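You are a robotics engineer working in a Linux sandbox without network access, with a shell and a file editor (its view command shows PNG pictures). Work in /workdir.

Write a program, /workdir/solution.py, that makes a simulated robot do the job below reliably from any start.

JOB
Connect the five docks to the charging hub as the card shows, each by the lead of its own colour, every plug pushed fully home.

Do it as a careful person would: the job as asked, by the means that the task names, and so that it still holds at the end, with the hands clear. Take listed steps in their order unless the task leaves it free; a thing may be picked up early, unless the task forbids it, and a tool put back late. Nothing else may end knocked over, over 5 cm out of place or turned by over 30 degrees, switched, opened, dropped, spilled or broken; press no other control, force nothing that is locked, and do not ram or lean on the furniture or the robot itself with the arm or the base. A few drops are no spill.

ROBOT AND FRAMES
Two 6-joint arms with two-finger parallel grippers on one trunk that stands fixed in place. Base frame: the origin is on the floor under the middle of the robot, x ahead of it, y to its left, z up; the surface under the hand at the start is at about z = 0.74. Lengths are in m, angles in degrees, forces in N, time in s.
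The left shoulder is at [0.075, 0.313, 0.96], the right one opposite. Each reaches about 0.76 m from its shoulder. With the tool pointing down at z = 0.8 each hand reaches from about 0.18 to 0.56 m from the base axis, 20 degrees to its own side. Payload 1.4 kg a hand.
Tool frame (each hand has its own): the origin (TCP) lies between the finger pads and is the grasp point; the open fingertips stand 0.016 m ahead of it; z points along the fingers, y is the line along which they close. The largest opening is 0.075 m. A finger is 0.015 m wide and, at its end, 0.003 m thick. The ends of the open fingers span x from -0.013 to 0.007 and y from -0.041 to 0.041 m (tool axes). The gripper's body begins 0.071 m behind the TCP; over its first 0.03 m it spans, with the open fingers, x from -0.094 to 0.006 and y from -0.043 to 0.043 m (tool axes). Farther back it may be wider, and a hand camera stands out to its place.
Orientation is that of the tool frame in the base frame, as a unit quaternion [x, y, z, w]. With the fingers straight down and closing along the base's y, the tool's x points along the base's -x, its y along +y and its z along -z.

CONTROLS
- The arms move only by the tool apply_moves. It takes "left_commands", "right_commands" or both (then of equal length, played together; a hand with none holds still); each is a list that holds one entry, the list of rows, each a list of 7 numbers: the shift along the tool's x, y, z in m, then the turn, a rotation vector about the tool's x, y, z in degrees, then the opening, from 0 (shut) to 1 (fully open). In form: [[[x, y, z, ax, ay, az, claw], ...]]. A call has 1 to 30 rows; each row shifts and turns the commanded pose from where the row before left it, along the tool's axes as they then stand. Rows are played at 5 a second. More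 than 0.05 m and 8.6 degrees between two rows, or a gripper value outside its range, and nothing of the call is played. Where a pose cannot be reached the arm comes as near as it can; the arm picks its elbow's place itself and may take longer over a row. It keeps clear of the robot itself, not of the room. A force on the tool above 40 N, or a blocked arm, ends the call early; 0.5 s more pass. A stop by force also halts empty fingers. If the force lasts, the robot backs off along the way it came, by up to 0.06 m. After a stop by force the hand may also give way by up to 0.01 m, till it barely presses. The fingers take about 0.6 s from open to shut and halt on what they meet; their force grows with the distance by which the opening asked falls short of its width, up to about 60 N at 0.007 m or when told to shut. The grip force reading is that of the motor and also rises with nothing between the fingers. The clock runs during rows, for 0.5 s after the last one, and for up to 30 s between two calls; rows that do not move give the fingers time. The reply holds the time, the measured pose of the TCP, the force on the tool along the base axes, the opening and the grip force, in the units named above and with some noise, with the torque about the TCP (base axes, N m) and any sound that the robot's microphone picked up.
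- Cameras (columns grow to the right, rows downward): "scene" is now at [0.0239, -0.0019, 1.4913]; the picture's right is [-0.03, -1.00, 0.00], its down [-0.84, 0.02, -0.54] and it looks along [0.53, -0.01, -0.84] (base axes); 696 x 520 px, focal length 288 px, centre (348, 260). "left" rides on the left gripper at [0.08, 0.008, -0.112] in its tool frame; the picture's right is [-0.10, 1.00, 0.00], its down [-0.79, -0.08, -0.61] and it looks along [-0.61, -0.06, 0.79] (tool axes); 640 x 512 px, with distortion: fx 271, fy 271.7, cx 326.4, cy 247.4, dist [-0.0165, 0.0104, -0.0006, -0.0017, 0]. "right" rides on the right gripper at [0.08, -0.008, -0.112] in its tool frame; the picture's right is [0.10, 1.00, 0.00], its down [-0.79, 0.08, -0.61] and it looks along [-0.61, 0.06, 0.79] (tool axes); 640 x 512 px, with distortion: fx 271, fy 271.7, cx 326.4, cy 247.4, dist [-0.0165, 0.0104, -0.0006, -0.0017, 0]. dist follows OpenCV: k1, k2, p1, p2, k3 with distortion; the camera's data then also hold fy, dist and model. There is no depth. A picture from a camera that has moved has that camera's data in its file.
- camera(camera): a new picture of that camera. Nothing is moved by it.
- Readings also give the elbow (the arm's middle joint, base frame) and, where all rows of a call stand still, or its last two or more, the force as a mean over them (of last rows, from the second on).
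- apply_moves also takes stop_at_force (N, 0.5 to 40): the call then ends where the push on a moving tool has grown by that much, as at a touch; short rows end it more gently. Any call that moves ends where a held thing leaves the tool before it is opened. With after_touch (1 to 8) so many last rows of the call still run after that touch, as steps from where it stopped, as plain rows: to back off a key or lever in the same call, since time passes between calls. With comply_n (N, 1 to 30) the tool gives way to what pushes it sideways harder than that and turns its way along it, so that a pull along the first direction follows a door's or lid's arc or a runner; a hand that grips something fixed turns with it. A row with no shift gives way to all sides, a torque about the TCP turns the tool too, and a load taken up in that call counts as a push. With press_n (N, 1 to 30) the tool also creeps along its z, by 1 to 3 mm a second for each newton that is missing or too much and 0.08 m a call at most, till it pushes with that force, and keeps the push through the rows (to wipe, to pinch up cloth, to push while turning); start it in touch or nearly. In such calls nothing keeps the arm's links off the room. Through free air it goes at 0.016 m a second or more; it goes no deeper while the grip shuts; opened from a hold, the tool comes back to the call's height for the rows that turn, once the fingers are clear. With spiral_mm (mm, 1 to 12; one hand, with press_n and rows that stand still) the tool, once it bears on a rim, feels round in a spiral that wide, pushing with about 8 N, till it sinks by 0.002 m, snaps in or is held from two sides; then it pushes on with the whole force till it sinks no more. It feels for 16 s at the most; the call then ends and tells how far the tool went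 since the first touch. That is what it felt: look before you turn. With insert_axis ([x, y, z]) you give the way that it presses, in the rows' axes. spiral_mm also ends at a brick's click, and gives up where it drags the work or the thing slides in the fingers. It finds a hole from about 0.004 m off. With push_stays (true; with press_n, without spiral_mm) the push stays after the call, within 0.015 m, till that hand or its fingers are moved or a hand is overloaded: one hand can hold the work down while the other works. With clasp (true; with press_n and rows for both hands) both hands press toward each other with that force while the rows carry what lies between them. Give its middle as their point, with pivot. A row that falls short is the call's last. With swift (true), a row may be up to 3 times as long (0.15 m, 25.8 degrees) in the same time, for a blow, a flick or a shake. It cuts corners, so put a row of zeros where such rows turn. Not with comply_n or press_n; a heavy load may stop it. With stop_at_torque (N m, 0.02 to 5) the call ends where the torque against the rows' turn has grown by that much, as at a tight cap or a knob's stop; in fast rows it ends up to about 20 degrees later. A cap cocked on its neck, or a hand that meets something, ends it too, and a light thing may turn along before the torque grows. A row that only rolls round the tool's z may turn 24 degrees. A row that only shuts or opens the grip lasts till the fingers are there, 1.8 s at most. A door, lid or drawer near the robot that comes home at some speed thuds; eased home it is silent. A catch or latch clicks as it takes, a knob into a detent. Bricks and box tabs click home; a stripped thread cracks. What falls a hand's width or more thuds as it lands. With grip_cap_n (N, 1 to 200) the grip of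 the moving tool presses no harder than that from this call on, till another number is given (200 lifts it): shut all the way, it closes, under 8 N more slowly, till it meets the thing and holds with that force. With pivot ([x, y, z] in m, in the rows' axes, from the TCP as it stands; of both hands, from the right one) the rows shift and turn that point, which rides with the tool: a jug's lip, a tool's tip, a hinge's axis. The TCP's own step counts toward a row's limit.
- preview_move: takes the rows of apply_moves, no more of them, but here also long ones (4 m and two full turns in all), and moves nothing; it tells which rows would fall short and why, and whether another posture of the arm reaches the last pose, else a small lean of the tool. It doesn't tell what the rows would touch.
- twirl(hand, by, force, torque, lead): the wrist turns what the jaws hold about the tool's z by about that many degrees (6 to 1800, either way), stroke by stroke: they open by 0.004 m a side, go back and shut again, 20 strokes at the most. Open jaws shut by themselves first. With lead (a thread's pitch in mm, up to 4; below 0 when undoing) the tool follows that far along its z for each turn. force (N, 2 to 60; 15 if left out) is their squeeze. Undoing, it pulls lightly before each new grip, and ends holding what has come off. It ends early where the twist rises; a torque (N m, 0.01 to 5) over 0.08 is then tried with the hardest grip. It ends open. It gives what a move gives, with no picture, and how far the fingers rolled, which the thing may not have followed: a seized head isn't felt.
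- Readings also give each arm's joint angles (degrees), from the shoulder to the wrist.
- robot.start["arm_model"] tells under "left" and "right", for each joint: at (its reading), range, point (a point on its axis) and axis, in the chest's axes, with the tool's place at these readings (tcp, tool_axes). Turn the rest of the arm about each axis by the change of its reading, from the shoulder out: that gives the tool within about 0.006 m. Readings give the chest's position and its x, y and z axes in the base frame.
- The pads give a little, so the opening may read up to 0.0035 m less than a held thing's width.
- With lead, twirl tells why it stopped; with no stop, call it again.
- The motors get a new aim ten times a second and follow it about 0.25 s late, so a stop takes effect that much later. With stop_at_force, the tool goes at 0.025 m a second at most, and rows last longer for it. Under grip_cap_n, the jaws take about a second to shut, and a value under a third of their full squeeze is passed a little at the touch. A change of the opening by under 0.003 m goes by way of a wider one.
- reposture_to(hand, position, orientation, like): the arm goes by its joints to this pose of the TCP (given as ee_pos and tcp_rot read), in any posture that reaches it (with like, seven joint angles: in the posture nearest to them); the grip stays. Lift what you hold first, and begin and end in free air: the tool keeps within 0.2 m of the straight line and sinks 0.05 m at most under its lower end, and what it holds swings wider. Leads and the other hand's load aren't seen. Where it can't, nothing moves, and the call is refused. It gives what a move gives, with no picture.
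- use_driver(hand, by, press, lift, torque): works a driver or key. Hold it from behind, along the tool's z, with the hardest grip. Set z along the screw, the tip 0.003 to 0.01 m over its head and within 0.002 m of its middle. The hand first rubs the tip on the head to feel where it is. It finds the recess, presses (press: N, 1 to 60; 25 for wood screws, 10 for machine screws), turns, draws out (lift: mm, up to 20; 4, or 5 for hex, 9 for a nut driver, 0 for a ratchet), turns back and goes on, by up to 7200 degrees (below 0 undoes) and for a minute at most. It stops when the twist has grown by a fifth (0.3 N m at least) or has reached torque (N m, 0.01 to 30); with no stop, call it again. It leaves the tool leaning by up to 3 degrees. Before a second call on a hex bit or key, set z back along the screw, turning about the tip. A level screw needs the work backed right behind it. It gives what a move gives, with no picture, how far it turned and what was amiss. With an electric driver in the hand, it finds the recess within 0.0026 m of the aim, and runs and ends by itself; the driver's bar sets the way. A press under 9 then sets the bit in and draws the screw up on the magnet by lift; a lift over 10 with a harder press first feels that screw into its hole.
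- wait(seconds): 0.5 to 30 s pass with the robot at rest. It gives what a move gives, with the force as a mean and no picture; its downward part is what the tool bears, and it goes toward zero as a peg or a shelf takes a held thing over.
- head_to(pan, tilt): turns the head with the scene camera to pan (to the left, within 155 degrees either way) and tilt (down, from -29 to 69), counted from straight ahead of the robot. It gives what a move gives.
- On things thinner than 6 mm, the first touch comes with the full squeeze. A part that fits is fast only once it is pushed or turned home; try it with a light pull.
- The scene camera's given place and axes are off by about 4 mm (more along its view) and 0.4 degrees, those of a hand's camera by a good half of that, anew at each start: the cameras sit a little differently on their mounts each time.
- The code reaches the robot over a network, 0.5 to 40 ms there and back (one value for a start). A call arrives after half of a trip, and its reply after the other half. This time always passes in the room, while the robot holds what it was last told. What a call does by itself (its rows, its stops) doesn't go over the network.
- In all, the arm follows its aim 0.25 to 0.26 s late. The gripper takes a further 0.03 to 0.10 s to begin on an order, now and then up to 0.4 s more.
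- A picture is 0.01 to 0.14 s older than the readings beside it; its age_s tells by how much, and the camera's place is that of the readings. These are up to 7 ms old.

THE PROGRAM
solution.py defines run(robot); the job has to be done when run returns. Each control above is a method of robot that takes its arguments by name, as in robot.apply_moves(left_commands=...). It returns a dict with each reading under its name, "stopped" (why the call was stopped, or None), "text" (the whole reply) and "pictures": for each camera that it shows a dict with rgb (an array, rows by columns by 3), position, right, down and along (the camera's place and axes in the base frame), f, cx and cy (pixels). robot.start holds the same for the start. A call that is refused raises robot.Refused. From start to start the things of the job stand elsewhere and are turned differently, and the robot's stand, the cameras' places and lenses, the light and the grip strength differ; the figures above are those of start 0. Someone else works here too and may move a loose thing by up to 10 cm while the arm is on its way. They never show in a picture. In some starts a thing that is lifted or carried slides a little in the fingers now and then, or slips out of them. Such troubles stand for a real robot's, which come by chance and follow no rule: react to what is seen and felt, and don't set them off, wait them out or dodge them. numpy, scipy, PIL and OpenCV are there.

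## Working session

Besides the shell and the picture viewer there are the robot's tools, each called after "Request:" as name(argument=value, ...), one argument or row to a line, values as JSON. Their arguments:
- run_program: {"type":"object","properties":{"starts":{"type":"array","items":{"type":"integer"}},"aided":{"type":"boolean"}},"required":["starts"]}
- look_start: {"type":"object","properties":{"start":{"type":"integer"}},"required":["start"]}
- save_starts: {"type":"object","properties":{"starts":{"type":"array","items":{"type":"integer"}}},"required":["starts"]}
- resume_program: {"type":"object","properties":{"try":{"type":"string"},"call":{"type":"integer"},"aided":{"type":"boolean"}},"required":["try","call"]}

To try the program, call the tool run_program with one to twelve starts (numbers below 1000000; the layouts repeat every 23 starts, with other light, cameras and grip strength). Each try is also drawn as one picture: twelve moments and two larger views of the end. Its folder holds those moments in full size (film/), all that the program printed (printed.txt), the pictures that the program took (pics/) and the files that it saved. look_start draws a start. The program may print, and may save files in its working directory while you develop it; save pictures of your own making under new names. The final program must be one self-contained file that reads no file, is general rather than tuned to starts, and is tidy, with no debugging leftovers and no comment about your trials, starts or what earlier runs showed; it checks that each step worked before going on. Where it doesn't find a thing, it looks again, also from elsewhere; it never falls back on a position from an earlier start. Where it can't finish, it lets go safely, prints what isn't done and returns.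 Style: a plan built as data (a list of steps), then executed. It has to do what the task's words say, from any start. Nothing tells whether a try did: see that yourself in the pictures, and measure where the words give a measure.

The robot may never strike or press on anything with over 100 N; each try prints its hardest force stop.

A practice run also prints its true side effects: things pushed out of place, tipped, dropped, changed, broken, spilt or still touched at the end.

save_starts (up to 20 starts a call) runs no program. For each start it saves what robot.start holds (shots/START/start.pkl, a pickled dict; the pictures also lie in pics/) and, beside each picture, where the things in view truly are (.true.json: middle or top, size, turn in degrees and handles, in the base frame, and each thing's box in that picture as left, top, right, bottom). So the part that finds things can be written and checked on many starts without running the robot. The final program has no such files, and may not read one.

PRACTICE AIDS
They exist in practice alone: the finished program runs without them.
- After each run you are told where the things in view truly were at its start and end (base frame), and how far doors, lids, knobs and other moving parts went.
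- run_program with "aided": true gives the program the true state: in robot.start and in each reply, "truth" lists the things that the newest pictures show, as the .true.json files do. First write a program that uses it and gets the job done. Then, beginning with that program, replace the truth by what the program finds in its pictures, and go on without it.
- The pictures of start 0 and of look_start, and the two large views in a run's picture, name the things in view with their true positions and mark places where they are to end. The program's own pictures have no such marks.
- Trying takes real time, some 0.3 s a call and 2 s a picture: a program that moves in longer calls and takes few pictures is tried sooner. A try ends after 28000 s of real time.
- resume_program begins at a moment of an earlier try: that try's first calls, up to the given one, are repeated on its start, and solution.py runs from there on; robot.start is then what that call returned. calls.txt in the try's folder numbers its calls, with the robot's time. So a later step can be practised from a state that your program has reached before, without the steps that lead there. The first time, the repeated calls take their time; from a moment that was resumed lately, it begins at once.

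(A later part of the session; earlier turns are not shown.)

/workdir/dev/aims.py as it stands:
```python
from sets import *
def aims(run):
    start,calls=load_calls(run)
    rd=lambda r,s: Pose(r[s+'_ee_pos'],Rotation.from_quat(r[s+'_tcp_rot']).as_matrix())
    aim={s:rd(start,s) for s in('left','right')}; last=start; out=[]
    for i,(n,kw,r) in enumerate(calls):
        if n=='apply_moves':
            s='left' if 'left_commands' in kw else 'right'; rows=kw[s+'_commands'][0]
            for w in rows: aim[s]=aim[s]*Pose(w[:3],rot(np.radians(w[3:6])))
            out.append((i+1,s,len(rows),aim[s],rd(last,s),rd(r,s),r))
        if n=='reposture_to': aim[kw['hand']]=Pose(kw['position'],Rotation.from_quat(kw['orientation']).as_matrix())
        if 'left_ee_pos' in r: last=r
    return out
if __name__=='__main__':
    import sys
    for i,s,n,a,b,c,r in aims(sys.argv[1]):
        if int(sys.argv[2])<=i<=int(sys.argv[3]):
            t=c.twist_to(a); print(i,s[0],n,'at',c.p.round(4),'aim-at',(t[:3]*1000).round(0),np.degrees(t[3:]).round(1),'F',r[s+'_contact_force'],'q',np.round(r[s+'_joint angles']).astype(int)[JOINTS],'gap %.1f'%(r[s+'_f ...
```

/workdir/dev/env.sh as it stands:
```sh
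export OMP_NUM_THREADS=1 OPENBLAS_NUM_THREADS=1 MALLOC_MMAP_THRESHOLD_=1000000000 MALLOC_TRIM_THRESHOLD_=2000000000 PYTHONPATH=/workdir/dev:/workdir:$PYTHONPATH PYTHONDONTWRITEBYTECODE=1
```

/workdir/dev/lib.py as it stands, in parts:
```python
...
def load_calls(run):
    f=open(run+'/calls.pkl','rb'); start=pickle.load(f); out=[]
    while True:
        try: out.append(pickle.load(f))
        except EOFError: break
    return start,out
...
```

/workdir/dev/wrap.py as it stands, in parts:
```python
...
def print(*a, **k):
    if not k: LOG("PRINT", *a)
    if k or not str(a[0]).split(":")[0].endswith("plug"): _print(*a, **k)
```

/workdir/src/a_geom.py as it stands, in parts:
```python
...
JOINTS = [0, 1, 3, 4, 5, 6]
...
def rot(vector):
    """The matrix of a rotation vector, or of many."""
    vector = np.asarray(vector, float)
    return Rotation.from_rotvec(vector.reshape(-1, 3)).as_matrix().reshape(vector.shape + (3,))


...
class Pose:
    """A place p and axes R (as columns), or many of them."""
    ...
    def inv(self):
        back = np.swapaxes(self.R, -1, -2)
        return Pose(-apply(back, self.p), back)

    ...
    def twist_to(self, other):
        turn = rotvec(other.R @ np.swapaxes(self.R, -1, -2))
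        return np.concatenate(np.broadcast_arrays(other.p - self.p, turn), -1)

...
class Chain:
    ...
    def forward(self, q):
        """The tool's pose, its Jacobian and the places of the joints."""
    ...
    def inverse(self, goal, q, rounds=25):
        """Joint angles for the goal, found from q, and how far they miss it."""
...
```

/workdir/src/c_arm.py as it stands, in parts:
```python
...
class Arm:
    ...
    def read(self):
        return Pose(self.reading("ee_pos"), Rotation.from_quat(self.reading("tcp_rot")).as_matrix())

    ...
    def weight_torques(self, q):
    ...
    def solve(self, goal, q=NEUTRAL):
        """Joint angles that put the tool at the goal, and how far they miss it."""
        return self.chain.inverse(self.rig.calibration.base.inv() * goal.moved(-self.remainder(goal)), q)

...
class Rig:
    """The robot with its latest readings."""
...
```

```bash
cd /workdir; for r in runs/010_*; do tail -n 1 $r/log.txt; done; grep -v " fix " runs/010_start104/log.txt | grep -v "   push" | cut -c1-220 | head -150
```

```text
[641] real 3087 cpu 655
[490] real 2425 cpu 257
[672] real 3604 cpu 912
[1081] real 4096 cpu 401
[9] seen oh95(72,-310,z6,a86) od91(154,-316,z6,a85)
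[11] seen oh95(72,-310,z6,a86) od91(154,-316,z6,a85) gh83(-109,-281,z6,a69) gdS58(-33,-310,z9,a75)
[17] seen bd93(57,387,z5,a-94) rh93(20,401,z5,a-96) rd90(102,393,z5,a-96) oh95(72,-310,z6,a86) od91(154,-316,z6,a85) gh83(-109,-281,z6,a69) gdS58(-33,-310,z9,a75)
[19] seen bh91(-26,397,z6,a-96) bd93(57,387,z5,a-94) rh69(20,403,z5,a-94) rd90(102,393,z5,a-96) yd90(-54,320,z6,a-76) yh89(-136,299,z5,a-75) oh95(72,-310,z6,a86) od91(154,-316,z6,a85) gh83(-109,-281,z6,a69) gdS58(-33,-31
[21] hover insert yd94(-54,320,z6,a-76) yh93(-135,300,z6,a-77)
[21] hold yellow dock insert left cost 0.1 [-0.0572  0.3323  0.0184] tilt 30 heading -76 []
[23] took gap 13.0 [ 0.6191 -0.5807  0.2101]
[25] held fit 0.77 [ 3.1823 -0.3125 -0.9778] [-0.1153 -1.3917 -0.6173] front 4.7 rear z -3.4
[28] held fit 0.81 [ 3.1326 -0.0721 -1.7627] [-0.089  -0.6718 -0.0475] front 1.7 rear z -1.4
[30] front [ 1.8573  1.8847 -0.7621]
[31] front [ 0.3833  0.8157 -0.3315]
[38]    !! apply_moves stopped in row 3 (left hand): the arm was blocked; the commanded pose is now the measured one ['stops so far: 1', 'stopped in row 3 (left hand): the arm was blocked; the commanded pose is now the m
[39]    !! reposture_to None ['stops so far: 1']
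[40]    !! apply_moves stopped in row 7 (left hand): the arm was blocked; the commanded pose is now the measured one ['heard: snap', 'stops so far: 2', 'stopped in row 7 (left hand): the arm was blocked; the commanded po
[41]    !! reposture_to None ['stops so far: 2']
[42]    !! apply_moves None ['stops so far: 2']
[43]    !! apply_moves None ['stops so far: 2']
[43]    ease [13.7826 -2.8317 -2.6146] heard: snap 
[44]    !! apply_moves None ['stops so far: 2']
[45]    !! apply_moves None ['stops so far: 2']
[46]    !! apply_moves None ['stops so far: 2']
[47]    !! apply_moves None ['stops so far: 2']
[48] SEATED yellow dock bd80(57,387,z6,a-96) bh77(-26,396,z6,a-95) rd77(102,392,z6,a-96) rh75(19,401,z6,a-96) yh84(-144,281,z6,a-37) oh95(72,-310,z6,a86) od91(154,-316,z6,a85) gh83(-109,-281,z6,a69) gdS58(-33,-310,z9,a75
[49]    !! apply_moves None ['stops so far: 2']
[50] hover insert yh81(-141,280,z5,a-37)
[50] hold yellow hub insert left cost 0.4 [-0.1518  0.2882  0.0178] tilt 40 heading -37 []
[51]    !! apply_moves None ['stops so far: 2']
[51]    again [ 2.6509 -2.1762 -1.2412]
[52]    !! apply_moves None ['stops so far: 2']
[52] PRINT yellow hub plug: the fingers landed on something
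[53]    !! apply_moves None ['stops so far: 2']
[54]    !! apply_moves None ['stops so far: 2']
[55]    !! apply_moves None ['stops so far: 2']
[56] hover insert yh84(-129,286,z5,a-7)
[57]    !! apply_moves None ['stops so far: 2']
[57] PRINT yellow hub plug: the right arm does not reach [-0.14  0.29  0.26]
[57] PRINT yellow hub plug: the right arm does not reach [-0.14  0.29  0.26]
[57] PRINT yellow hub plug: the right arm does not reach [-0.14  0.29  0.26]
[57] PRINT yellow hub plug: the right arm does not reach [-0.14  0.29  0.26]
[57] PRINT yellow hub plug: the right arm does not reach [-0.14  0.29  0.26]
[58]    !! apply_moves None ['stops so far: 2']
[59] hover shift gh97(-109,-280,z6,a70) gd89(-30,-308,z5,a71)
[60]    !! apply_moves None ['stops so far: 2']
[61] hover insert gh89(-110,-280,z6,a70) gd88(-30,-308,z6,a71)
[61] hold green dock insert right cost 0.1 [-0.034  -0.3199  0.0184] tilt 30 heading 71 []
[62]    !! apply_moves None ['stops so far: 2']
[62]    again [-0.3842 -4.3803 -0.0815]
[63]    !! apply_moves None ['stops so far: 2']
[64]    !! apply_moves None ['stops so far: 2']
[64] took gap 12.8 [2.429  0.9035 0.68  ]
[65]    !! apply_moves None ['stops so far: 2']
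[66] held fit 0.74 [ 2.8877  0.3714 -0.4712] [-0.096  -0.4127  0.1447] front 5.9 rear z -3.3
[67]    !! apply_moves None ['stops so far: 2']
[68]    !! apply_moves None ['stops so far: 2']
[69] held fit 0.71 [ 0.3276  0.158  -0.1439] [ 0.0417 -0.2079  0.4124] front 5.6 rear z -3.1
[70]    !! apply_moves None ['stops so far: 2']
[71] front [ 0.6647  1.0169 -0.1913]
[72]    !! apply_moves None ['stops so far: 2']
[73]    !! apply_moves None ['stops so far: 2']
[74]    !! apply_moves None ['stops so far: 2']
[75]    !! apply_moves None ['stops so far: 2']
[76]    !! apply_moves stopped in row 3 (right hand): the arm was blocked; the commanded pose is now the measured one ['heard: snap', 'stops so far: 3', 'stopped in row 3 (right hand): the arm was blocked; the commanded 
[77]    !! reposture_to None ['stops so far: 3']
[78]    !! apply_moves None ['stops so far: 3']
[79]    !! apply_moves None ['stops so far: 3']
[79]    ease [13.464  -0.5414 -0.7824] heard: snap 
[80]    !! apply_moves None ['stops so far: 3']
[81]    !! apply_moves None ['stops so far: 3']
[82]    !! apply_moves None ['stops so far: 3']
[83]    !! apply_moves None ['stops so far: 3']
[84] SEATED green dock bd80(57,387,z6,a-96) bh77(-26,396,z6,a-95) rd77(102,392,z6,a-96) rh75(19,401,z6,a-96) yh84(-129,286,z5,a-7) oh88(72,-312,z6,a85) od63(155,-319,z6,a86) gh88(-111,-278,z6,a54)
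[85]    !! apply_moves None ['stops so far: 3']
[86] hover insert gh93(-109,-276,z5,a54)
[86] hold green hub insert right cost 0.2 [-0.1162 -0.2861  0.0184] tilt 30 heading 54 []
[87]    !! apply_moves None ['stops so far: 3']
[87]    again [ 0.6499  8.3752 -3.3083]
[88]    !! apply_moves None ['stops so far: 3']
[89]    !! apply_moves None ['stops so far: 3']
[89] took gap 17.3 [-6.4897  2.0215  2.0205]
[90]    !! apply_moves None ['stops so far: 3']
[91] held fit 0.33 [8.4406 0.747  2.1284] [-0.4243 -4.537   0.5207] front -3.1 rear z -2.7
[91] PRINT green hub plug: it is not seen in the fingers
[92]    !! apply_moves None ['stops so far: 3']
[93]    !! apply_moves None ['stops so far: 3']
[94]    !! apply_moves None ['stops so far: 3']
[95]    !! apply_moves None ['stops so far: 3']
[96] seen bd80(57,387,z6,a-96) bh77(-26,396,z6,a-95) rd77(102,392,z6,a-96) rh75(19,401,z6,a-96) yh84(-129,286,z5,a-7) oh88(72,-312,z6,a85) od63(155,-319,z6,a86) gh75(-110,-265,z6,a57)
[97]    !! apply_moves None ['stops so far: 3']
[98] hover insert gh89(-111,-265,z6,a59)
[98] hold green hub insert right cost 1.4 [-0.1162 -0.2746  0.0187] tilt 20 heading 59 []
[99]    !! apply_moves None ['stops so far: 3']
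[99]    again [ 3.0202  8.0778 -0.8335]
[100]    !! apply_moves None ['stops so far: 3']
[101]    !! apply_moves None ['stops so far: 3']
[101] took gap 16.9 [-4.942   1.5988  1.5217]
[102]    !! apply_moves None ['stops so far: 3']
[103] held fit 0.46 [10.4978  0.665   1.9863] [-0.2738 -8.2896  0.5115] front -4.5 rear z -2.2
[103] PRINT green hub plug: it sits badly in the fingers
[104]    !! apply_moves None ['stops so far: 3']
[105]    !! apply_moves None ['stops so far: 3']
[106]    !! apply_moves None ['stops so far: 3']
[107]    !! apply_moves None ['stops so far: 3']
[108] seen bd80(57,387,z6,a-96) bh77(-26,396,z6,a-95) rd77(102,392,z6,a-96) rh75(19,401,z6,a-96) yh84(-129,286,z5,a-7) oh88(72,-312,z6,a85) od63(155,-319,z6,a86) gh73(-112,-250,z6,a64)
[109]    !! apply_moves None ['stops so far: 3']
[110] hover insert gh86(-111,-250,z6,a63)
[110] hold green hub insert right cost 0.9 [-0.1175 -0.2617  0.0178] tilt 40 heading 63 []
[111]    !! apply_moves None ['stops so far: 3']
[111]    again [-2.6483  3.8404 -3.9544]
[112]    !! apply_moves None ['stops so far: 3']
[113]    !! apply_moves None ['stops so far: 3']
[113] took gap 16.7 [-0.4369  0.3135  4.739 ]
[114]    !! apply_moves None ['stops so far: 3']
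[115] held fit 0.69 [4.0581 0.3287 0.4953] [-0.0921  0.4894 -0.0179] front 2.9 rear z -0.3
[116]    !! apply_moves None ['stops so far: 3']
[117]    !! apply_moves None ['stops so far: 3']
[118] held fit 0.66 [-0.7172 -0.0045  0.3193] [ 0.0478 -1.4543 -0.0419] front 4.0 rear z -0.4
[119]    !! apply_moves None ['stops so far: 3']
[120] front [1.3526 1.8791 1.1162]
[121]    !! apply_moves None ['stops so far: 3']
[121] front [2.357  1.9778 2.0348]
[122]    !! apply_moves None ['stops so far: 3']
[122] front [-0.1359  0.179   0.5476]
[123]    !! apply_moves None ['stops so far: 3']
[124]    !! apply_moves None ['stops so far: 3']
[125]    !! apply_moves None ['stops so far: 3']
[126]    !! apply_moves None ['stops so far: 3']
[127]    !! apply_moves None ['stops so far: 3']
[128]    !! apply_moves stopped in row 3 (right hand): the arm was blocked; the commanded pose is now the measured one ['stops so far: 4', 'stopped in row 3 (right hand): the arm was blocked; the commanded pose is now th
[129]    !! reposture_to None ['stops so far: 4']
[130]    !! apply_moves stopped in row 6 (right hand): the arm was blocked; the commanded pose is now the measured one ['stops so far: 5', 'stopped in row 6 (right hand): the arm was blocked; the commanded pose is now th
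[131]    !! reposture_to None ['stops so far: 5']
[132]    !! apply_moves stopped in row 7 (right hand): the arm was blocked; the commanded pose is now the measured one ['stops so far: 6', 'stopped in row 7 (right hand): the arm was blocked; the commanded pose is now th
[133]    !! reposture_to None ['stops so far: 6']
[134]    !! apply_moves None ['stops so far: 6']
[135]    !! apply_moves None ['stops so far: 6']
[135]    ease [7.7752 0.8495 0.4232] 
[136]    !! apply_moves None ['stops so far: 6']
[137]    !! apply_moves None ['stops so far: 6']
[138] held fit 0.67 [-0.5865 -0.0489  0.1562] [-0.0604  0.0739  0.0235] front 4.5 rear z -0.5
[139]    !! apply_moves None ['stops so far: 6']
[140] front [ 1.8946 -1.1701  0.2166]
[141]    !! apply_moves None ['stops so far: 6']
[142]    !! apply_moves None ['stops so far: 6']
[143]    !! apply_moves None ['stops so far: 6']
[144]    !! apply_moves None ['stops so far: 6']
[145]    !! apply_moves None ['stops so far: 6']
[146]    !! apply_moves None ['stops so far: 6']
[147]    !! apply_moves stopped in row 3 (right hand): the arm was blocked; the commanded pose is now the measured one ['heard: snap', 'stops so far: 7', 'stopped in row 3 (right hand): the arm was blocked; the commanded
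[148]    !! reposture_to None ['stops so far: 7']
[149]    !! apply_moves None ['stops so far: 7']
```

```bash
cd /workdir; cat runs/010_start104/printed.txt | tail -30; cat dev/sets.py dev/w3.py dev/fric.py; sed -n 1,12p runs/010_start104/calls.txt
```

```text
yellow hub plug: the fingers landed on something
yellow hub plug: the right arm does not reach [-0.14  0.29  0.26]
yellow hub plug: the right arm does not reach [-0.14  0.29  0.26]
yellow hub plug: the right arm does not reach [-0.14  0.29  0.26]
yellow hub plug: the right arm does not reach [-0.14  0.29  0.26]
yellow hub plug: the right arm does not reach [-0.14  0.29  0.26]
green hub plug: it is not seen in the fingers
green hub plug: it sits badly in the fingers
blue dock plug: it sits badly in the fingers
blue dock plug: it sits badly in the fingers
blue hub plug: the left arm does not reach [-0.14  0.03  0.17]
red dock plug: it sits badly in the fingers
orange dock plug: the fingers missed the cable
orange dock plug: the fingers missed the cable
orange dock plug: it sits badly in the fingers
seated 10
from lib import *
import truth
G={}
for f in sorted(glob.glob('/workdir/src/[ab]*.py')): exec(open(f).read(),G)
globals().update({k:v for k,v in G.items() if not k.startswith('__')})
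def pics(run): return [f for f in sorted(glob.glob(run+'/pics/*.png'), key=lambda f:int(os.path.basename(f).split('_')[0])) if not os.path.basename(f).startswith('000_')]
def metas(run):
    f=open(run+'/views.pkl','rb'); out=[]
    while True:
        try: out.append(pickle.load(f))
        except EOFError: return out
def hand_view(run,m):
    f=pics(run)[m['n']-1]; v=View(load_pic(f)); v.file=f; v.camera=Pose(*m['camera']); v.tool=Pose(*m['tool']); v.mount=Pose(*m['mount']); v.gap=m['gap']
    v.blocked=gripper_mask(v,v.mount,m['gap'],4); return v
def scene_view(run,k=0):
    f=[f for f in pics(run) if 'scene' in f][k]; v=View(load_pic(f)); v.file=f; S=find_station(v); v.camera=S.inv()*v.camera; return v
RUNS=sorted(glob.glob('/workdir/runs/009_*'))
# offline: plans on the surveyed layouts
from sets import *
import time,sys
for f in ('c_arm','d_plan'): exec(open(f'/workdir/src/{f}.py').read(),G)
G['LOG']=lambda *a:None
globals().update({k:v for k,v in G.items() if not k.startswith('__')})
ports={'blue': 2, 'red': 1, 'yellow': 4, 'green': 5, 'orange': 3}
for r in RUNS:
    n=int(r.split('start')[1])
    if len(sys.argv)>1 and str(n) not in sys.argv[1:]: continue
    class F: start=load_calls(r)[0]
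    rig=Rig(F); rig.calibration=Calibration(Pose(truth.origin(n))); T=rig.table=Table(Card(scene_view(r)))
    for k,m in enumerate(metas(r)):
        if k%3: T.take_in(hand_view(r,m),COLOURS)
    t=time.time(); s=''
    for c in COLOURS:
        for kind in ('dock','hub'):
            h=Planner(rig,c,kind,Pose([0,PORT_Y[ports[c]] if kind=='hub' else DOCK_Y[c],SOCKET_Z])).choose()
            s+=f' {c[0]}{kind[0]}:'+('NONE' if not h.purpose else f'{h.purpose[0]}{h.arm.side[0].upper()}{h.cost:.1f}'+('' if h.purpose=='insert' else '(%.0f,%.0f>%.0f,%.0f)'%(*h.pose.p[:2]*100,*h.way[-1].p[:2]*100)))
    print(n,s,'%.0fs'%(time.time()-t))
from aims import *
import sys
exec(open('src/c_arm.py').read())
D=[]
for run in sys.argv[1:]:
    st=load_calls(run)[0]
    class F: start=st
    rig=Rig(F); lq={}
    for i,s,n,a,b,c,r in aims(run):
        arm=rig.arms[s]; ch=arm.chain
        q=ch.inverse(c,np.radians(r[s+'_joint angles'])[JOINTS],4)[0]; qa=ch.inverse(a,q,6)[0]
        kw=load=None
        if not r['stopped'] and n>=4 and np.linalg.norm(c.twist_to(a)[:3])<0.035 and c.p[2]>0.775 and r[s+'_finger_gap']>-1:
            D.append((run,i,s,q,qa,arm.weight_torques(q),arm,a))
    calls=load_calls(run)[1]
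    for k,d in enumerate(D):
        if d[0]==run and len(d)==8:
            rows=calls[d[1]-1][1][d[2]+'_commands'][0]; P=d[7]
            for w in rows[:-4:-1][:3]: P=P*Pose(w[:3],rot(np.radians(w[3:6]))).inv()
            P2=P*Pose(rows[-4][:3],rot(np.radians(rows[-4][3:6]))).inv()
            D[k]=d[:6]+(d[4]-d[6].chain.inverse(P2,d[4],8)[0],)
E_=np.array([d[4]-d[3] for d in D]); T=np.array([d[5] for d in D]); W=np.array([d[6] for d in D]); runs=np.array([d[0]+d[2] for d in D])
print(len(D))
for j in range(6):
    k=np.abs(W[:,j])>0.04; w=np.sign(W[k,j]); t=T[k,j]; e=np.degrees(E_[k,j])
    A=np.c_[np.ones(k.sum()),t,w,w*np.abs(t)]; 
    wt=np.ones(k.sum())
    for _ in range(5): x=np.linalg.lstsq(A*wt[:,None],e*wt,rcond=None)[0]; r=e-A@x; wt=1/np.sqrt(1+(r/0.3)**2)
    x0=np.linalg.lstsq(A[:,[0,2]],e,rcond=None)[0]
    print(j,k.sum(),'c,t,w,w|t|',x,'torque',np.percentile(t,[5,95]).round(1),'res %.2f vs %.2f'%(1.48*np.median(np.abs(r)),1.48*np.median(np.abs(e-A[:,[0,2]]@x0))),'per arm play',[round(float(np.median((r*w)[runs[k]==u])),2) for u in np.unique(runs[k])])
1 4.7 s apply_moves
2 7.3 s apply_moves
3 8.4 s head_to
4 8.4 s camera
5 41.2 s apply_moves
6 41.2 s camera
7 41.3 s camera
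8 47.9 s apply_moves
9 47.9 s camera
10 52.3 s apply_moves
11 52.3 s camera
12 56.2 s apply_moves
```

```bash
cd /workdir; for r in runs/009_* runs/010_*; do echo $r $(tail -n 1 $r/log.txt) $(tail -n 1 $r/calls.txt) $(ls $r/pics/*.png | wc -l) $(stat -c %y $r/log.txt | cut -c12-19) $(stat -c %y $r/solution.py | cut -c12-19); done; df -h /workdir | tail -1; du -sh runs
```

```text
runs/009_start46 [22] real 48 cpu 3 22 31.9 s apply_moves 12 17:32:04 17:31:16
runs/009_start47 [22] real 55 cpu 3 22 28.9 s apply_moves 12 17:31:35 17:30:38
runs/009_start48 [22] real 49 cpu 3 22 32.3 s apply_moves 12 17:32:05 17:31:15
runs/009_start50 [22] real 55 cpu 3 22 31.9 s apply_moves 12 17:31:36 17:30:40
runs/009_start53 [22] real 48 cpu 3 22 32.5 s apply_moves 12 17:32:03 17:31:13
runs/009_start54 [22] real 45 cpu 3 22 30.9 s apply_moves 12 17:32:03 17:31:17
runs/009_start58 [22] real 55 cpu 3 22 30.8 s apply_moves 12 17:31:35 17:30:38
runs/009_start60 [22] real 62 cpu 4 22 32.9 s apply_moves 12 17:31:04 17:30:00
runs/009_start63 [22] real 58 cpu 4 22 31.0 s apply_moves 12 17:31:03 17:30:02
runs/009_start64 [22] real 61 cpu 4 22 32.7 s apply_moves 12 17:31:08 17:30:02
runs/009_start66 [22] real 62 cpu 4 22 32.9 s apply_moves 12 17:31:08 17:30:02
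runs/009_start68 [22] real 57 cpu 3 22 32.8 s apply_moves 12 17:31:36 17:30:37
runs/010_start102 [641] real 3087 cpu 655 641 1618.6 s camera 173 18:55:14 18:03:35
runs/010_start104 [490] real 2425 cpu 257 490 956.9 s camera 105 18:44:09 18:03:33
runs/010_start92 [672] real 3604 cpu 912 672 1958.8 s camera 210 19:03:52 18:03:36
runs/010_start99 [1081] real 4096 cpu 401 1081 2012.7 s camera 261 19:12:00 18:03:34
/dev/vda        252G  2.2G   79G   3% /
743M	runs
```

```bash
cd /workdir; . dev/env.sh; grep -n "SEATED" runs/010_start104/log.txt | cut -c1-40; grep "SEATED" runs/010_start102/log.txt | cut -c1-40; python dev/show.py 1 2 - 102:57 138 183 217 255 289
```

```text
41:[48] SEATED yellow dock bd80(57,387,z
101:[84] SEATED green dock bd80(57,387,z
213:[155] SEATED green hub bd80(57,387,z
310:[219] SEATED blue dock bh87(-43,362,
497:[340] SEATED red dock rh95(-41,365,z
536:[365] SEATED red hub yh68(-112,205,z
645:[436] SEATED orange dock yh68(-112,2
683:[461] SEATED orange hub yh61(-112,20
723:[487] SEATED yellow hub 
[57] SEATED yellow dock bd85(-31,302,z6,
[138] SEATED yellow hub bd80(-31,302,z6,
[183] SEATED blue dock bh83(-103,237,z6,
[217] SEATED blue hub rh83(161,432,z6,a-
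[255] SEATED green dock rh83(161,432,z6,
[289] SEATED green hub rh83(161,432,z6,a
[331] SEATED orange dock rh83(161,432,z6
[354] SEATED orange hub rh83(161,432,z6,
```

View /workdir/dev/v.png

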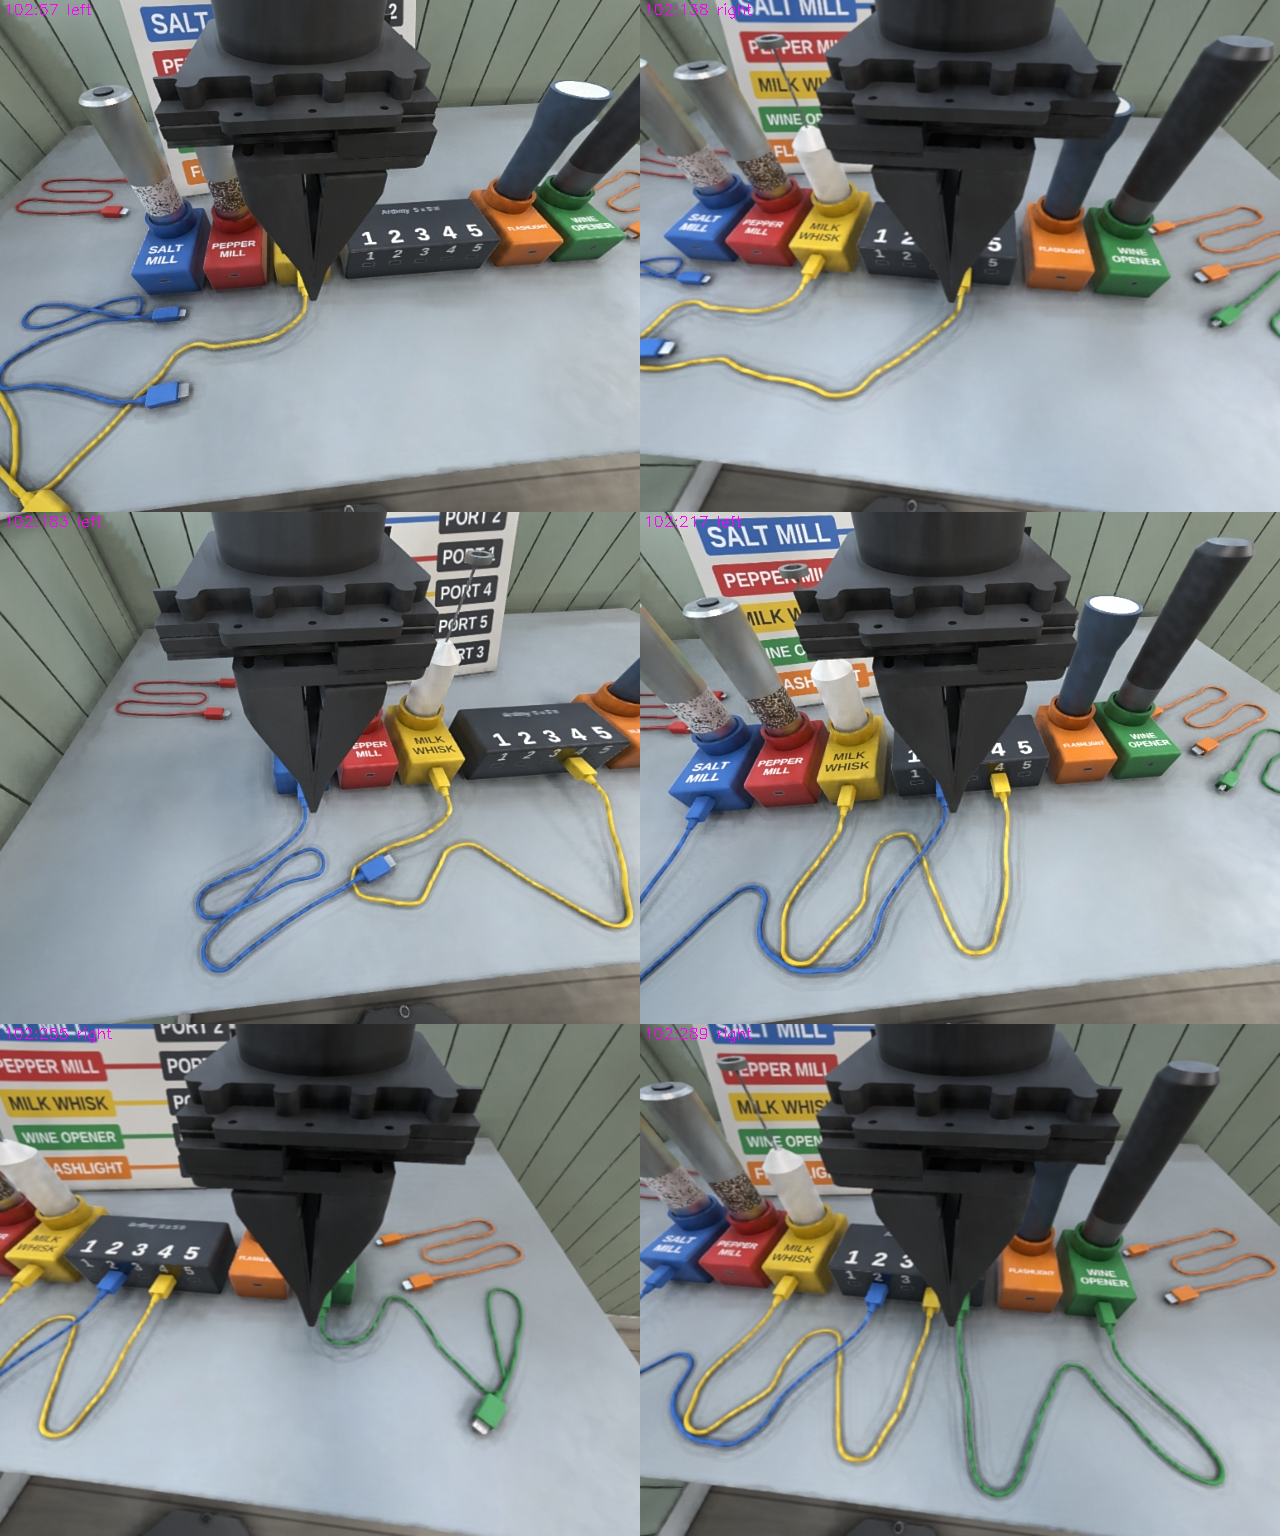

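```bash
cd /workdir; . dev/env.sh; python dev/show.py 0.66 3 - 104:48 84 155 219 240 296 340 365 436 461 470 487
```

```text
(no output)
```

View /workdir/dev/v.png

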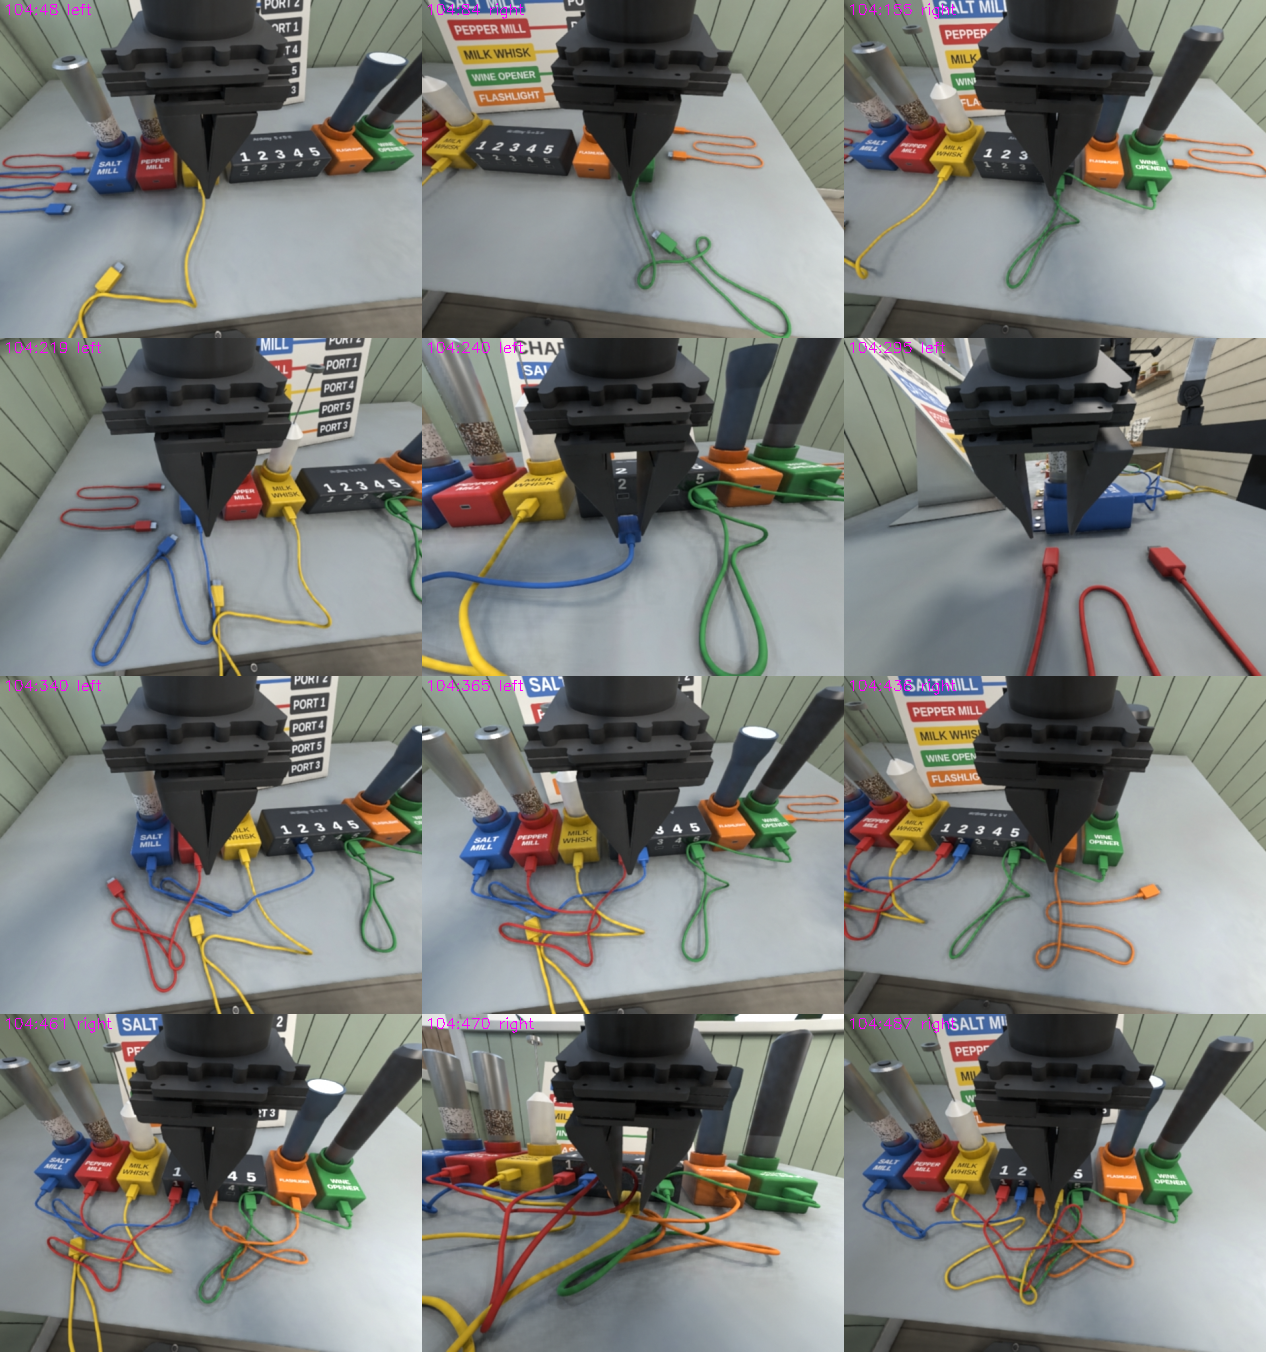

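```bash
cd /workdir; . dev/env.sh; cat > dev/creep.py <<'EOF'
from aims import *
import sys
exec(open('src/c_arm.py').read())
run=sys.argv[1]; a,b=int(sys.argv[2]),int(sys.argv[3])
st,calls=load_calls(run)
class F: start=st
rig=Rig(F)
A={i:(s,n,am) for i,s,n,am,_,_,_ in aims(run)}
rd=lambda r,s: Pose(r[s+'_ee_pos'],Rotation.from_quat(r[s+'_tcp_rot']).as_matrix())
s=None;lq=None
for i,(n,kw,r) in enumerate(calls,1):
    if i in A: s,nr,am=A[i]
    if not a<=i<=b or s is None or 'left_ee_pos' not in r: continue
    ch=rig.arms[s].chain; q=ch.inverse(rd(r,s),np.radians(r[s+'_joint angles'])[JOINTS],4)[0]; qa=ch.inverse(am,q,6)[0]
    print(i,n[:5],s[0],nr if i in A else '-','t%.1f'%r['clock'],'q',np.degrees(q).round(0).astype(int),'dq',np.degrees(q-(lq if lq is not None else q)).round(2),'aim-q',np.degrees(qa-q).round(2))
    lq=q
EOF
python dev/creep.py runs/010_start104 19 33; python dev/creep.py runs/010_start104 85 101;  python dev/creep.py runs/010_start104 229 250
```

```text
20 apply l 18 t80.5 q [  8  26 118  20  63 -66] dq [0. 0. 0. 0. 0. 0.] aim-q [ 0.03  0.76  0.79 -0.63 -0.63 -0.19]
22 apply l 7 t85.0 q [  7  32 119  14  63 -67] dq [-0.38  5.79  1.12 -5.97 -0.3  -0.82] aim-q [-0.08  0.78  0.83 -0.84 -0.48 -0.21]
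23 apply l 4 t86.3 q [  7  32 119  15  63 -67] dq [ 0.01 -0.03 -0.04  0.07  0.    0.02] aim-q [ 0.15 -0.28 -0.05 -0.08 -0.02  0.16]
24 apply l 3 t87.5 q [  7  29 118  19  63 -67] dq [ 0.03 -3.4  -1.29  4.5   0.05  0.07] aim-q [-0.08 -1.34 -0.37  0.4   0.48  0.42]
26 apply l 20 t92.4 q [ 46  30 107  19 111  42] dq [ 39.01   1.46 -10.94   0.29  48.38 108.92] aim-q [ 0.32  1.3   0.19 -1.07  0.65  0.74]
27 apply l 4 t93.7 q [ 46  33 109  15 111  42] dq [-0.32  2.77  1.8  -4.34  0.02  0.08] aim-q [-0.09  1.25  0.48 -0.81  0.23  0.15]
29 apply l 8 t96.4 q [ 41  39  98  18 109  38] dq [ -4.81   6.61 -10.96   3.38  -2.32  -4.6 ] aim-q [-0.43  1.24 -1.35  0.92 -0.45 -0.55]
31 apply l 7 t98.7 q [ 41  39  98  18 109  37] dq [-0.22  0.06  0.05 -0.31 -0.07 -0.47] aim-q [-0.37  1.2  -1.25  0.96 -0.44 -0.31]
32 apply l 5 t100.3 q [ 40  41  95  19 108  37] dq [-0.94  1.4  -2.64  1.24 -0.39 -0.62] aim-q [-0.23  1.03 -0.8   0.49 -0.15 -0.4 ]
33 apply l 3 t101.4 q [ 40  41  95  19 109  36] dq [-0.38 -0.05 -0.09 -0.73  0.47 -0.28] aim-q [-0.74  1.19 -2.06 -3.17  2.14 -0.4 ]
85 apply r 17 t202.3 q [-29  22 126  28  60 -78] dq [0. 0. 0. 0. 0. 0.] aim-q [-0.19  0.86  0.84 -0.93 -0.74 -0.43]
87 apply r 7 t205.5 q [-29  27 128  22  60 -78] dq [ 0.31  5.18  1.74 -6.23  0.02 -0.04] aim-q [ 0.29  2.01  0.35 -2.02  0.04 -0.23]
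88 apply r 7 t207.4 q [-29  27 127  21  60 -78] dq [-0.05  0.45 -0.45 -0.3  -0.04 -0.08] aim-q [ 0.35  1.56  0.81 -1.73  0.   -0.04]
89 apply r 4 t208.8 q [-29  27 127  22  59 -78] dq [-0.22 -0.1   0.14  0.17 -0.41 -0.05] aim-q [-0.01 -0.26  0.54 -0.64  0.48 -0.16]
90 apply r 3 t209.9 q [-29  24 126  25  60 -78] dq [ 0.24 -3.06 -1.08  3.12  0.53  0.13] aim-q [ 0.3  -1.07 -0.9   0.84  0.61  0.33]
92 apply r 6 t211.9 q [-29  27 128  21  60 -78] dq [-0.31  2.57  1.78 -3.52  0.05  0.04] aim-q [ 0.08  1.1   0.51 -1.08  0.02 -0.23]
93 apply r 3 t213.1 q [-29  27 128  21  60 -78] dq [-0.09  0.09 -0.04 -0.14 -0.05 -0.22] aim-q [-0.14 -0.22  0.72 -0.13  0.12  0.02]
94 apply r 5 t214.6 q [-29  21 127  29  60 -78] dq [ 0.03 -6.27 -0.93  7.75  0.01  0.15] aim-q [-0.27 -1.03 -1.18  0.81  0.06 -0.36]
95 apply r 11 t217.4 q [-20  23  94  64  89 -16] dq [  9.3    2.61 -33.38  34.97  29.29  61.41] aim-q [ 0.25  1.25 -1.4   0.87  0.8   0.63]
97 apply r 16 t222.4 q [-21  22 125  29  70 -74] dq [ -1.26  -1.07  30.93 -34.22 -19.19 -57.14] aim-q [-0.32  0.67  0.75 -0.64 -0.64 -0.45]
99 apply r 6 t225.4 q [-21  27 126  24  70 -76] dq [-0.46  5.05  1.48 -5.44 -0.03 -1.96] aim-q [-0.23  1.34  0.86 -1.94 -0.66 -0.53]
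100 apply r 7 t227.4 q [-21  27 125  24  70 -76] dq [ 0.27  0.12 -0.62 -0.21 -0.04 -0.02] aim-q [ 0.11  1.37  1.2  -1.74 -0.55  0.35]
101 apply r 4 t228.7 q [-21  27 125  24  69 -75] dq [-0.17 -0.07 -0.07  0.57 -0.23  0.12] aim-q [ 0.    0.14  0.48 -0.54  0.34 -0.21]
229 apply l 8 t471.9 q [ 48  64  49  50 107  46] dq [0. 0. 0. 0. 0. 0.] aim-q [-0.43  0.37  2.01 -0.96 -1.03 -0.48]
231 apply l 8 t474.4 q [ 48  64  48  50 107  46] dq [-0.23  0.17 -0.23  0.47 -0.08  0.32] aim-q [-0.3   0.22  1.81 -1.17 -0.92 -0.74]
232 apply l 8 t476.6 q [ 48  64  48  50 107  46] dq [ 0.29 -0.2  -0.17 -0.19 -0.04 -0.13] aim-q [-0.49  0.22  1.97 -0.99 -0.88 -0.62]
233 apply l 8 t478.7 q [ 48  64  48  51 107  46] dq [ 0.07  0.27 -0.56  0.57 -0.04  0.24] aim-q [-0.59 -0.1   2.53 -1.56 -0.75 -0.83]
234 apply l 5 t480.3 q [ 48  66  44  52 106  45] dq [-0.53  1.91 -4.02  1.47 -0.65 -1.11] aim-q [-0.83  0.14  2.35 -1.74 -0.37 -0.51]
235 apply l 3 t481.4 q [ 48  66  44  52 106  45] dq [-0.17  0.01 -0.04 -0.09  0.2  -0.11] aim-q [-1.86  1.05  1.3  -4.77  2.87 -0.67]
236 apply l 3 t482.6 q [ 48  67  41  54 106  45] dq [-0.    1.48 -3.09  2.42 -0.21 -0.08] aim-q [-1.6   0.26  1.82 -3.49  1.38 -0.84]
237 apply l 3 t483.7 q [ 47  68  42  53 106  45] dq [-0.35  0.16  1.54 -0.92  0.08 -0.01] aim-q [-0.79 -2.2   2.46 -2.87  0.68 -0.48]
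238 apply l 5 t485.3 q [ 49  64  50  49 107  47] dq [ 1.2  -3.84  7.8  -4.48  0.88  1.57] aim-q [ 0.29 -3.2   4.16 -2.57  0.21  0.37]
239 apply l 5 t486.9 q [ 53  55  66  43 108  50] dq [ 4.13 -9.18 16.61 -6.32  0.93  3.92] aim-q [ 0.43 -2.6   3.1  -1.96  0.23  0.71]
241 apply l 8 t489.4 q [ 48  64  47  51 106  46] dq [ -4.34   9.36 -19.23   8.22  -1.6   -3.99] aim-q [-0.38  0.25  2.01 -0.94 -0.87 -0.62]
243 apply l 8 t491.9 q [ 48  63  49  50 106  46] dq [-0.27 -0.54  1.66 -1.21 -0.1  -0.38] aim-q [-0.34  1.03  0.27  0.28 -0.88 -0.37]
244 apply l 8 t494.1 q [ 48  65  47  52 106  46] dq [ 0.14  1.37 -2.26  1.88  0.11  0.38] aim-q [-0.47 -0.12  2.53 -1.55 -0.9  -0.66]
245 apply l 8 t496.3 q [ 48  64  48  51 106  46] dq [-0.19 -0.61  0.91 -0.77 -0.29 -0.21] aim-q [-0.32  0.49  1.62 -0.78 -0.7  -0.51]
246 apply l 5 t497.8 q [ 48  66  43  53 106  46] dq [-0.31  1.68 -4.23  2.03  0.   -0.38] aim-q [-0.7   0.94  1.5  -0.89 -0.78 -0.84]
247 apply l 3 t498.9 q [ 47  68  40  55 105  45] dq [-0.29  2.16 -3.68  2.24 -0.51 -0.58] aim-q [-1.64 -0.02  2.09 -5.37  1.83 -0.64]
248 apply l 3 t500.1 q [ 47  69  38  56 105  45] dq [-0.01  0.87 -1.74  1.27 -0.13 -0.17] aim-q [-1.36 -0.95  4.67 -5.92  2.02 -0.63]
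249 apply l 3 t501.2 q [ 47  69  39  55 105  45] dq [-0.16  0.06  1.17 -0.93 -0.03  0.01] aim-q [-0.77 -2.48  3.82 -3.52  0.9  -0.3 ]
250 apply l 5 t502.8 q [ 49  65  48  50 106  47] dq [ 1.37 -3.86  8.94 -4.91  1.03  1.71] aim-q [ 0.17 -3.79  5.04 -3.13  0.27  0.43]
```

```bash
cd /workdir; . dev/env.sh; time python dev/fric.py runs/010_*
```

```text
1127
0 256 c,t,w,w|t| [0.0202 0.     0.3921 0.    ] torque [0. 0.] res 0.20 vs 0.20 per arm play [0.0, -0.01, -0.07, 0.17, -0.11, 0.05, 0.04, 0.04]
1 812 c,t,w,w|t| [ 0.1234 -0.0383  0.513   0.0887] torque [ 4.5 12.8] res 0.30 vs 0.36 per arm play [0.01, -0.01, -0.01, -0.01, -0.07, 0.02, 0.04, 0.04]
2 823 c,t,w,w|t| [-1.1991  0.236   1.3147 -0.0912] torque [4.  5.8] res 0.56 vs 0.68 per arm play [0.04, -0.04, 0.05, 0.08, -0.02, -0.03, 0.02, -0.04]
3 951 c,t,w,w|t| [ 0.019  -0.2182  0.6314  0.2598] torque [0.  1.2] res 0.42 vs 0.47 per arm play [0.03, -0.12, -0.1, -0.0, -0.0, -0.03, 0.03, -0.02]
4 244 c,t,w,w|t| [-0.0798 -1.5989  0.6504 -0.2055] torque [-0.2  0.2] res 0.36 vs 0.41 per arm play [0.23, -0.1, -0.05, -0.0, 0.04, -0.1, 0.02, -0.02]
5 364 c,t,w,w|t| [-0.0739 54.3163  0.7566 29.4498] torque [-0.  0.] res 0.28 vs 0.30 per arm play [0.03, 0.04, -0.01, -0.16, -0.02, 0.0, 0.04, 0.02]
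real	0m9.033s
user	0m8.824s
sys	0m0.188s
```

```bash
cd /workdir; . dev/env.sh; cat > dev/fric2.py <<'EOF'
from aims import *
import sys
exec(open('src/c_arm.py').read())
D=[]
for run in sys.argv[1:]:
    st,calls=load_calls(run)
    class F: start=st
    rig=Rig(F)
    seg={'left':0,'right':0}; S={}
    for i,(n,kw,r) in enumerate(calls,1):
        if n=='reposture_to': seg[kw['hand']]=i
        S[i]=dict(seg)
    for i,s,n,a,b,c,r in aims(run):
        arm=rig.arms[s]; ch=arm.chain
        if r['stopped'] or n<4 or np.linalg.norm(c.twist_to(a)[:3])>0.035 or c.p[2]<0.775: continue
        q=ch.inverse(c,np.radians(r[s+'_joint angles'])[JOINTS],4)[0]; qa=ch.inverse(a,q,6)[0]
        rows=calls[i-1][1][s+'_commands'][0]; P=a
        for w in rows[:-5:-1]: P=P*Pose(w[:3],rot(np.radians(w[3:6]))).inv()
        jac=ch.forward(q)[1]; Ad=np.eye(6); Ad[:3,3:]=np.cross(np.eye(3),c.p-[0.4,0,0.8]).T
        D.append((run[-3:]+s[0]+str(S[i][s]),q,qa-q,arm.weight_torques(q),qa-ch.inverse(P,qa,8)[0],np.linalg.solve(jac,Ad)))
segs=sorted({d[0] for d in D}); segs=[s for s in segs if sum(d[0]==s for d in D)>=12]; D=[d for d in D if d[0] in segs]
A=[];y=[];J=[]
for d in D:
    for j in range(6):
        if abs(d[4][j])>0.04:
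            row=np.zeros(24+6*len(segs)); w=np.sign(d[4][j]); t=d[3][j]*(0<j<4)
            row[4*j:4*j+4]=[1,t,w,w*abs(t)]; k=24+6*segs.index(d[0]); row[k:k+6]=np.degrees(d[5][j])*np.repeat([0.001,np.pi/180],3)
            A.append(row); y.append(np.degrees(d[2][j])); J.append(j)
A=np.array(A);y=np.array(y);J=np.array(J); P=np.diag(np.r_[np.tile([1/0.5,1/0.5,0.01,0.1],6),np.tile([.1,.1,.1,.7,.7,.7],len(segs))]**2)*0.04
wt=np.ones(len(y))
for _ in range(6): x=np.linalg.solve(A.T@(A*wt[:,None])+P,A.T@(wt*y)); r=y-A@x; wt=1/(1+(r/0.2)**2)
for j in range(6): print(j,x[4*j:4*j+4].round(3),'res %.2f'%(1.48*np.median(np.abs(r[J==j]))))
for k,s in enumerate(segs): print(s,sum(d[0]==s for d in D),x[24+6*k:30+6*k].round(1))
EOF
python dev/fric2.py runs/010_*
```

```text
0 [0.071 0.    0.342 0.   ] res 0.18
1 [ 0.219 -0.021  0.388  0.103] res 0.29
2 [-0.017 -0.046  1.03  -0.033] res 0.49
3 [ 0.024 -0.073  0.645  0.243] res 0.38
4 [-0.086  0.     0.744  0.   ] res 0.21
5 [-0.026  0.     0.782  0.   ] res 0.21
102l0 23 [ 1.  -0.8  1.8 -0.1 -0.4 -0.1]
102l103 15 [ 0.3  0.1  0.8  0.  -0.2 -0. ]
102l190 127 [-4.4 -3.6  4.3 -0.7  0.4 -0.2]
102r0 26 [-1.6 -0.3  1.  -0.1 -0.3  0.4]
102r248 27 [ 2.5 -0.6  1.5 -0.  -0.5 -0.1]
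102r324 12 [ 0.6 -0.6  1.5 -0.1 -0.5  0.3]
104l286 14 [ 0.1  1.8  0.6  0.  -0.1 -0.1]
104l333 12 [ 1.  -0.3  2.3 -0.  -0.3  0.3]
104l41 52 [-3.3  4.  -2.2  0.2  0.3 -0.1]
104r148 26 [-0.1 -2.   1.6 -0.2 -0.2 -0. ]
104r454 15 [ 3.6 -2.1  1.3 -0.  -0.3 -0.5]
104r77 16 [ 0.8 -0.2  1.8 -0.  -0.4  0.1]
t92l0 115 [-1.7 -1.5  2.  -0.3  0.  -0.1]
t92l428 98 [ 0.6  0.6 -0.1  0.2 -0.2  0. ]
t92r88 68 [ 1.4 -0.3  1.5  0.  -0.3 -0. ]
t99l0 47 [ 1.3  1.1 -0.9  0.1 -0.1  0.1]
t99l219 18 [ 0.1 -6.3  3.9 -0.8  0.1  0.1]
t99l494 44 [-0.1  0.3  1.1  0.1 -0.1 -0.1]
t99l601 70 [-2.8  1.4 -1.4  0.2  0.1 -0. ]
t99r256 28 [-3.6 -0.2  0.7  0.  -0.1  0.2]
t99r64 13 [ 0.9 -2.  -0.7 -0.3 -0.2 -0. ]
t99r771 16 [-0.5  1.1  1.7 -0.  -0.1  0.2]
```

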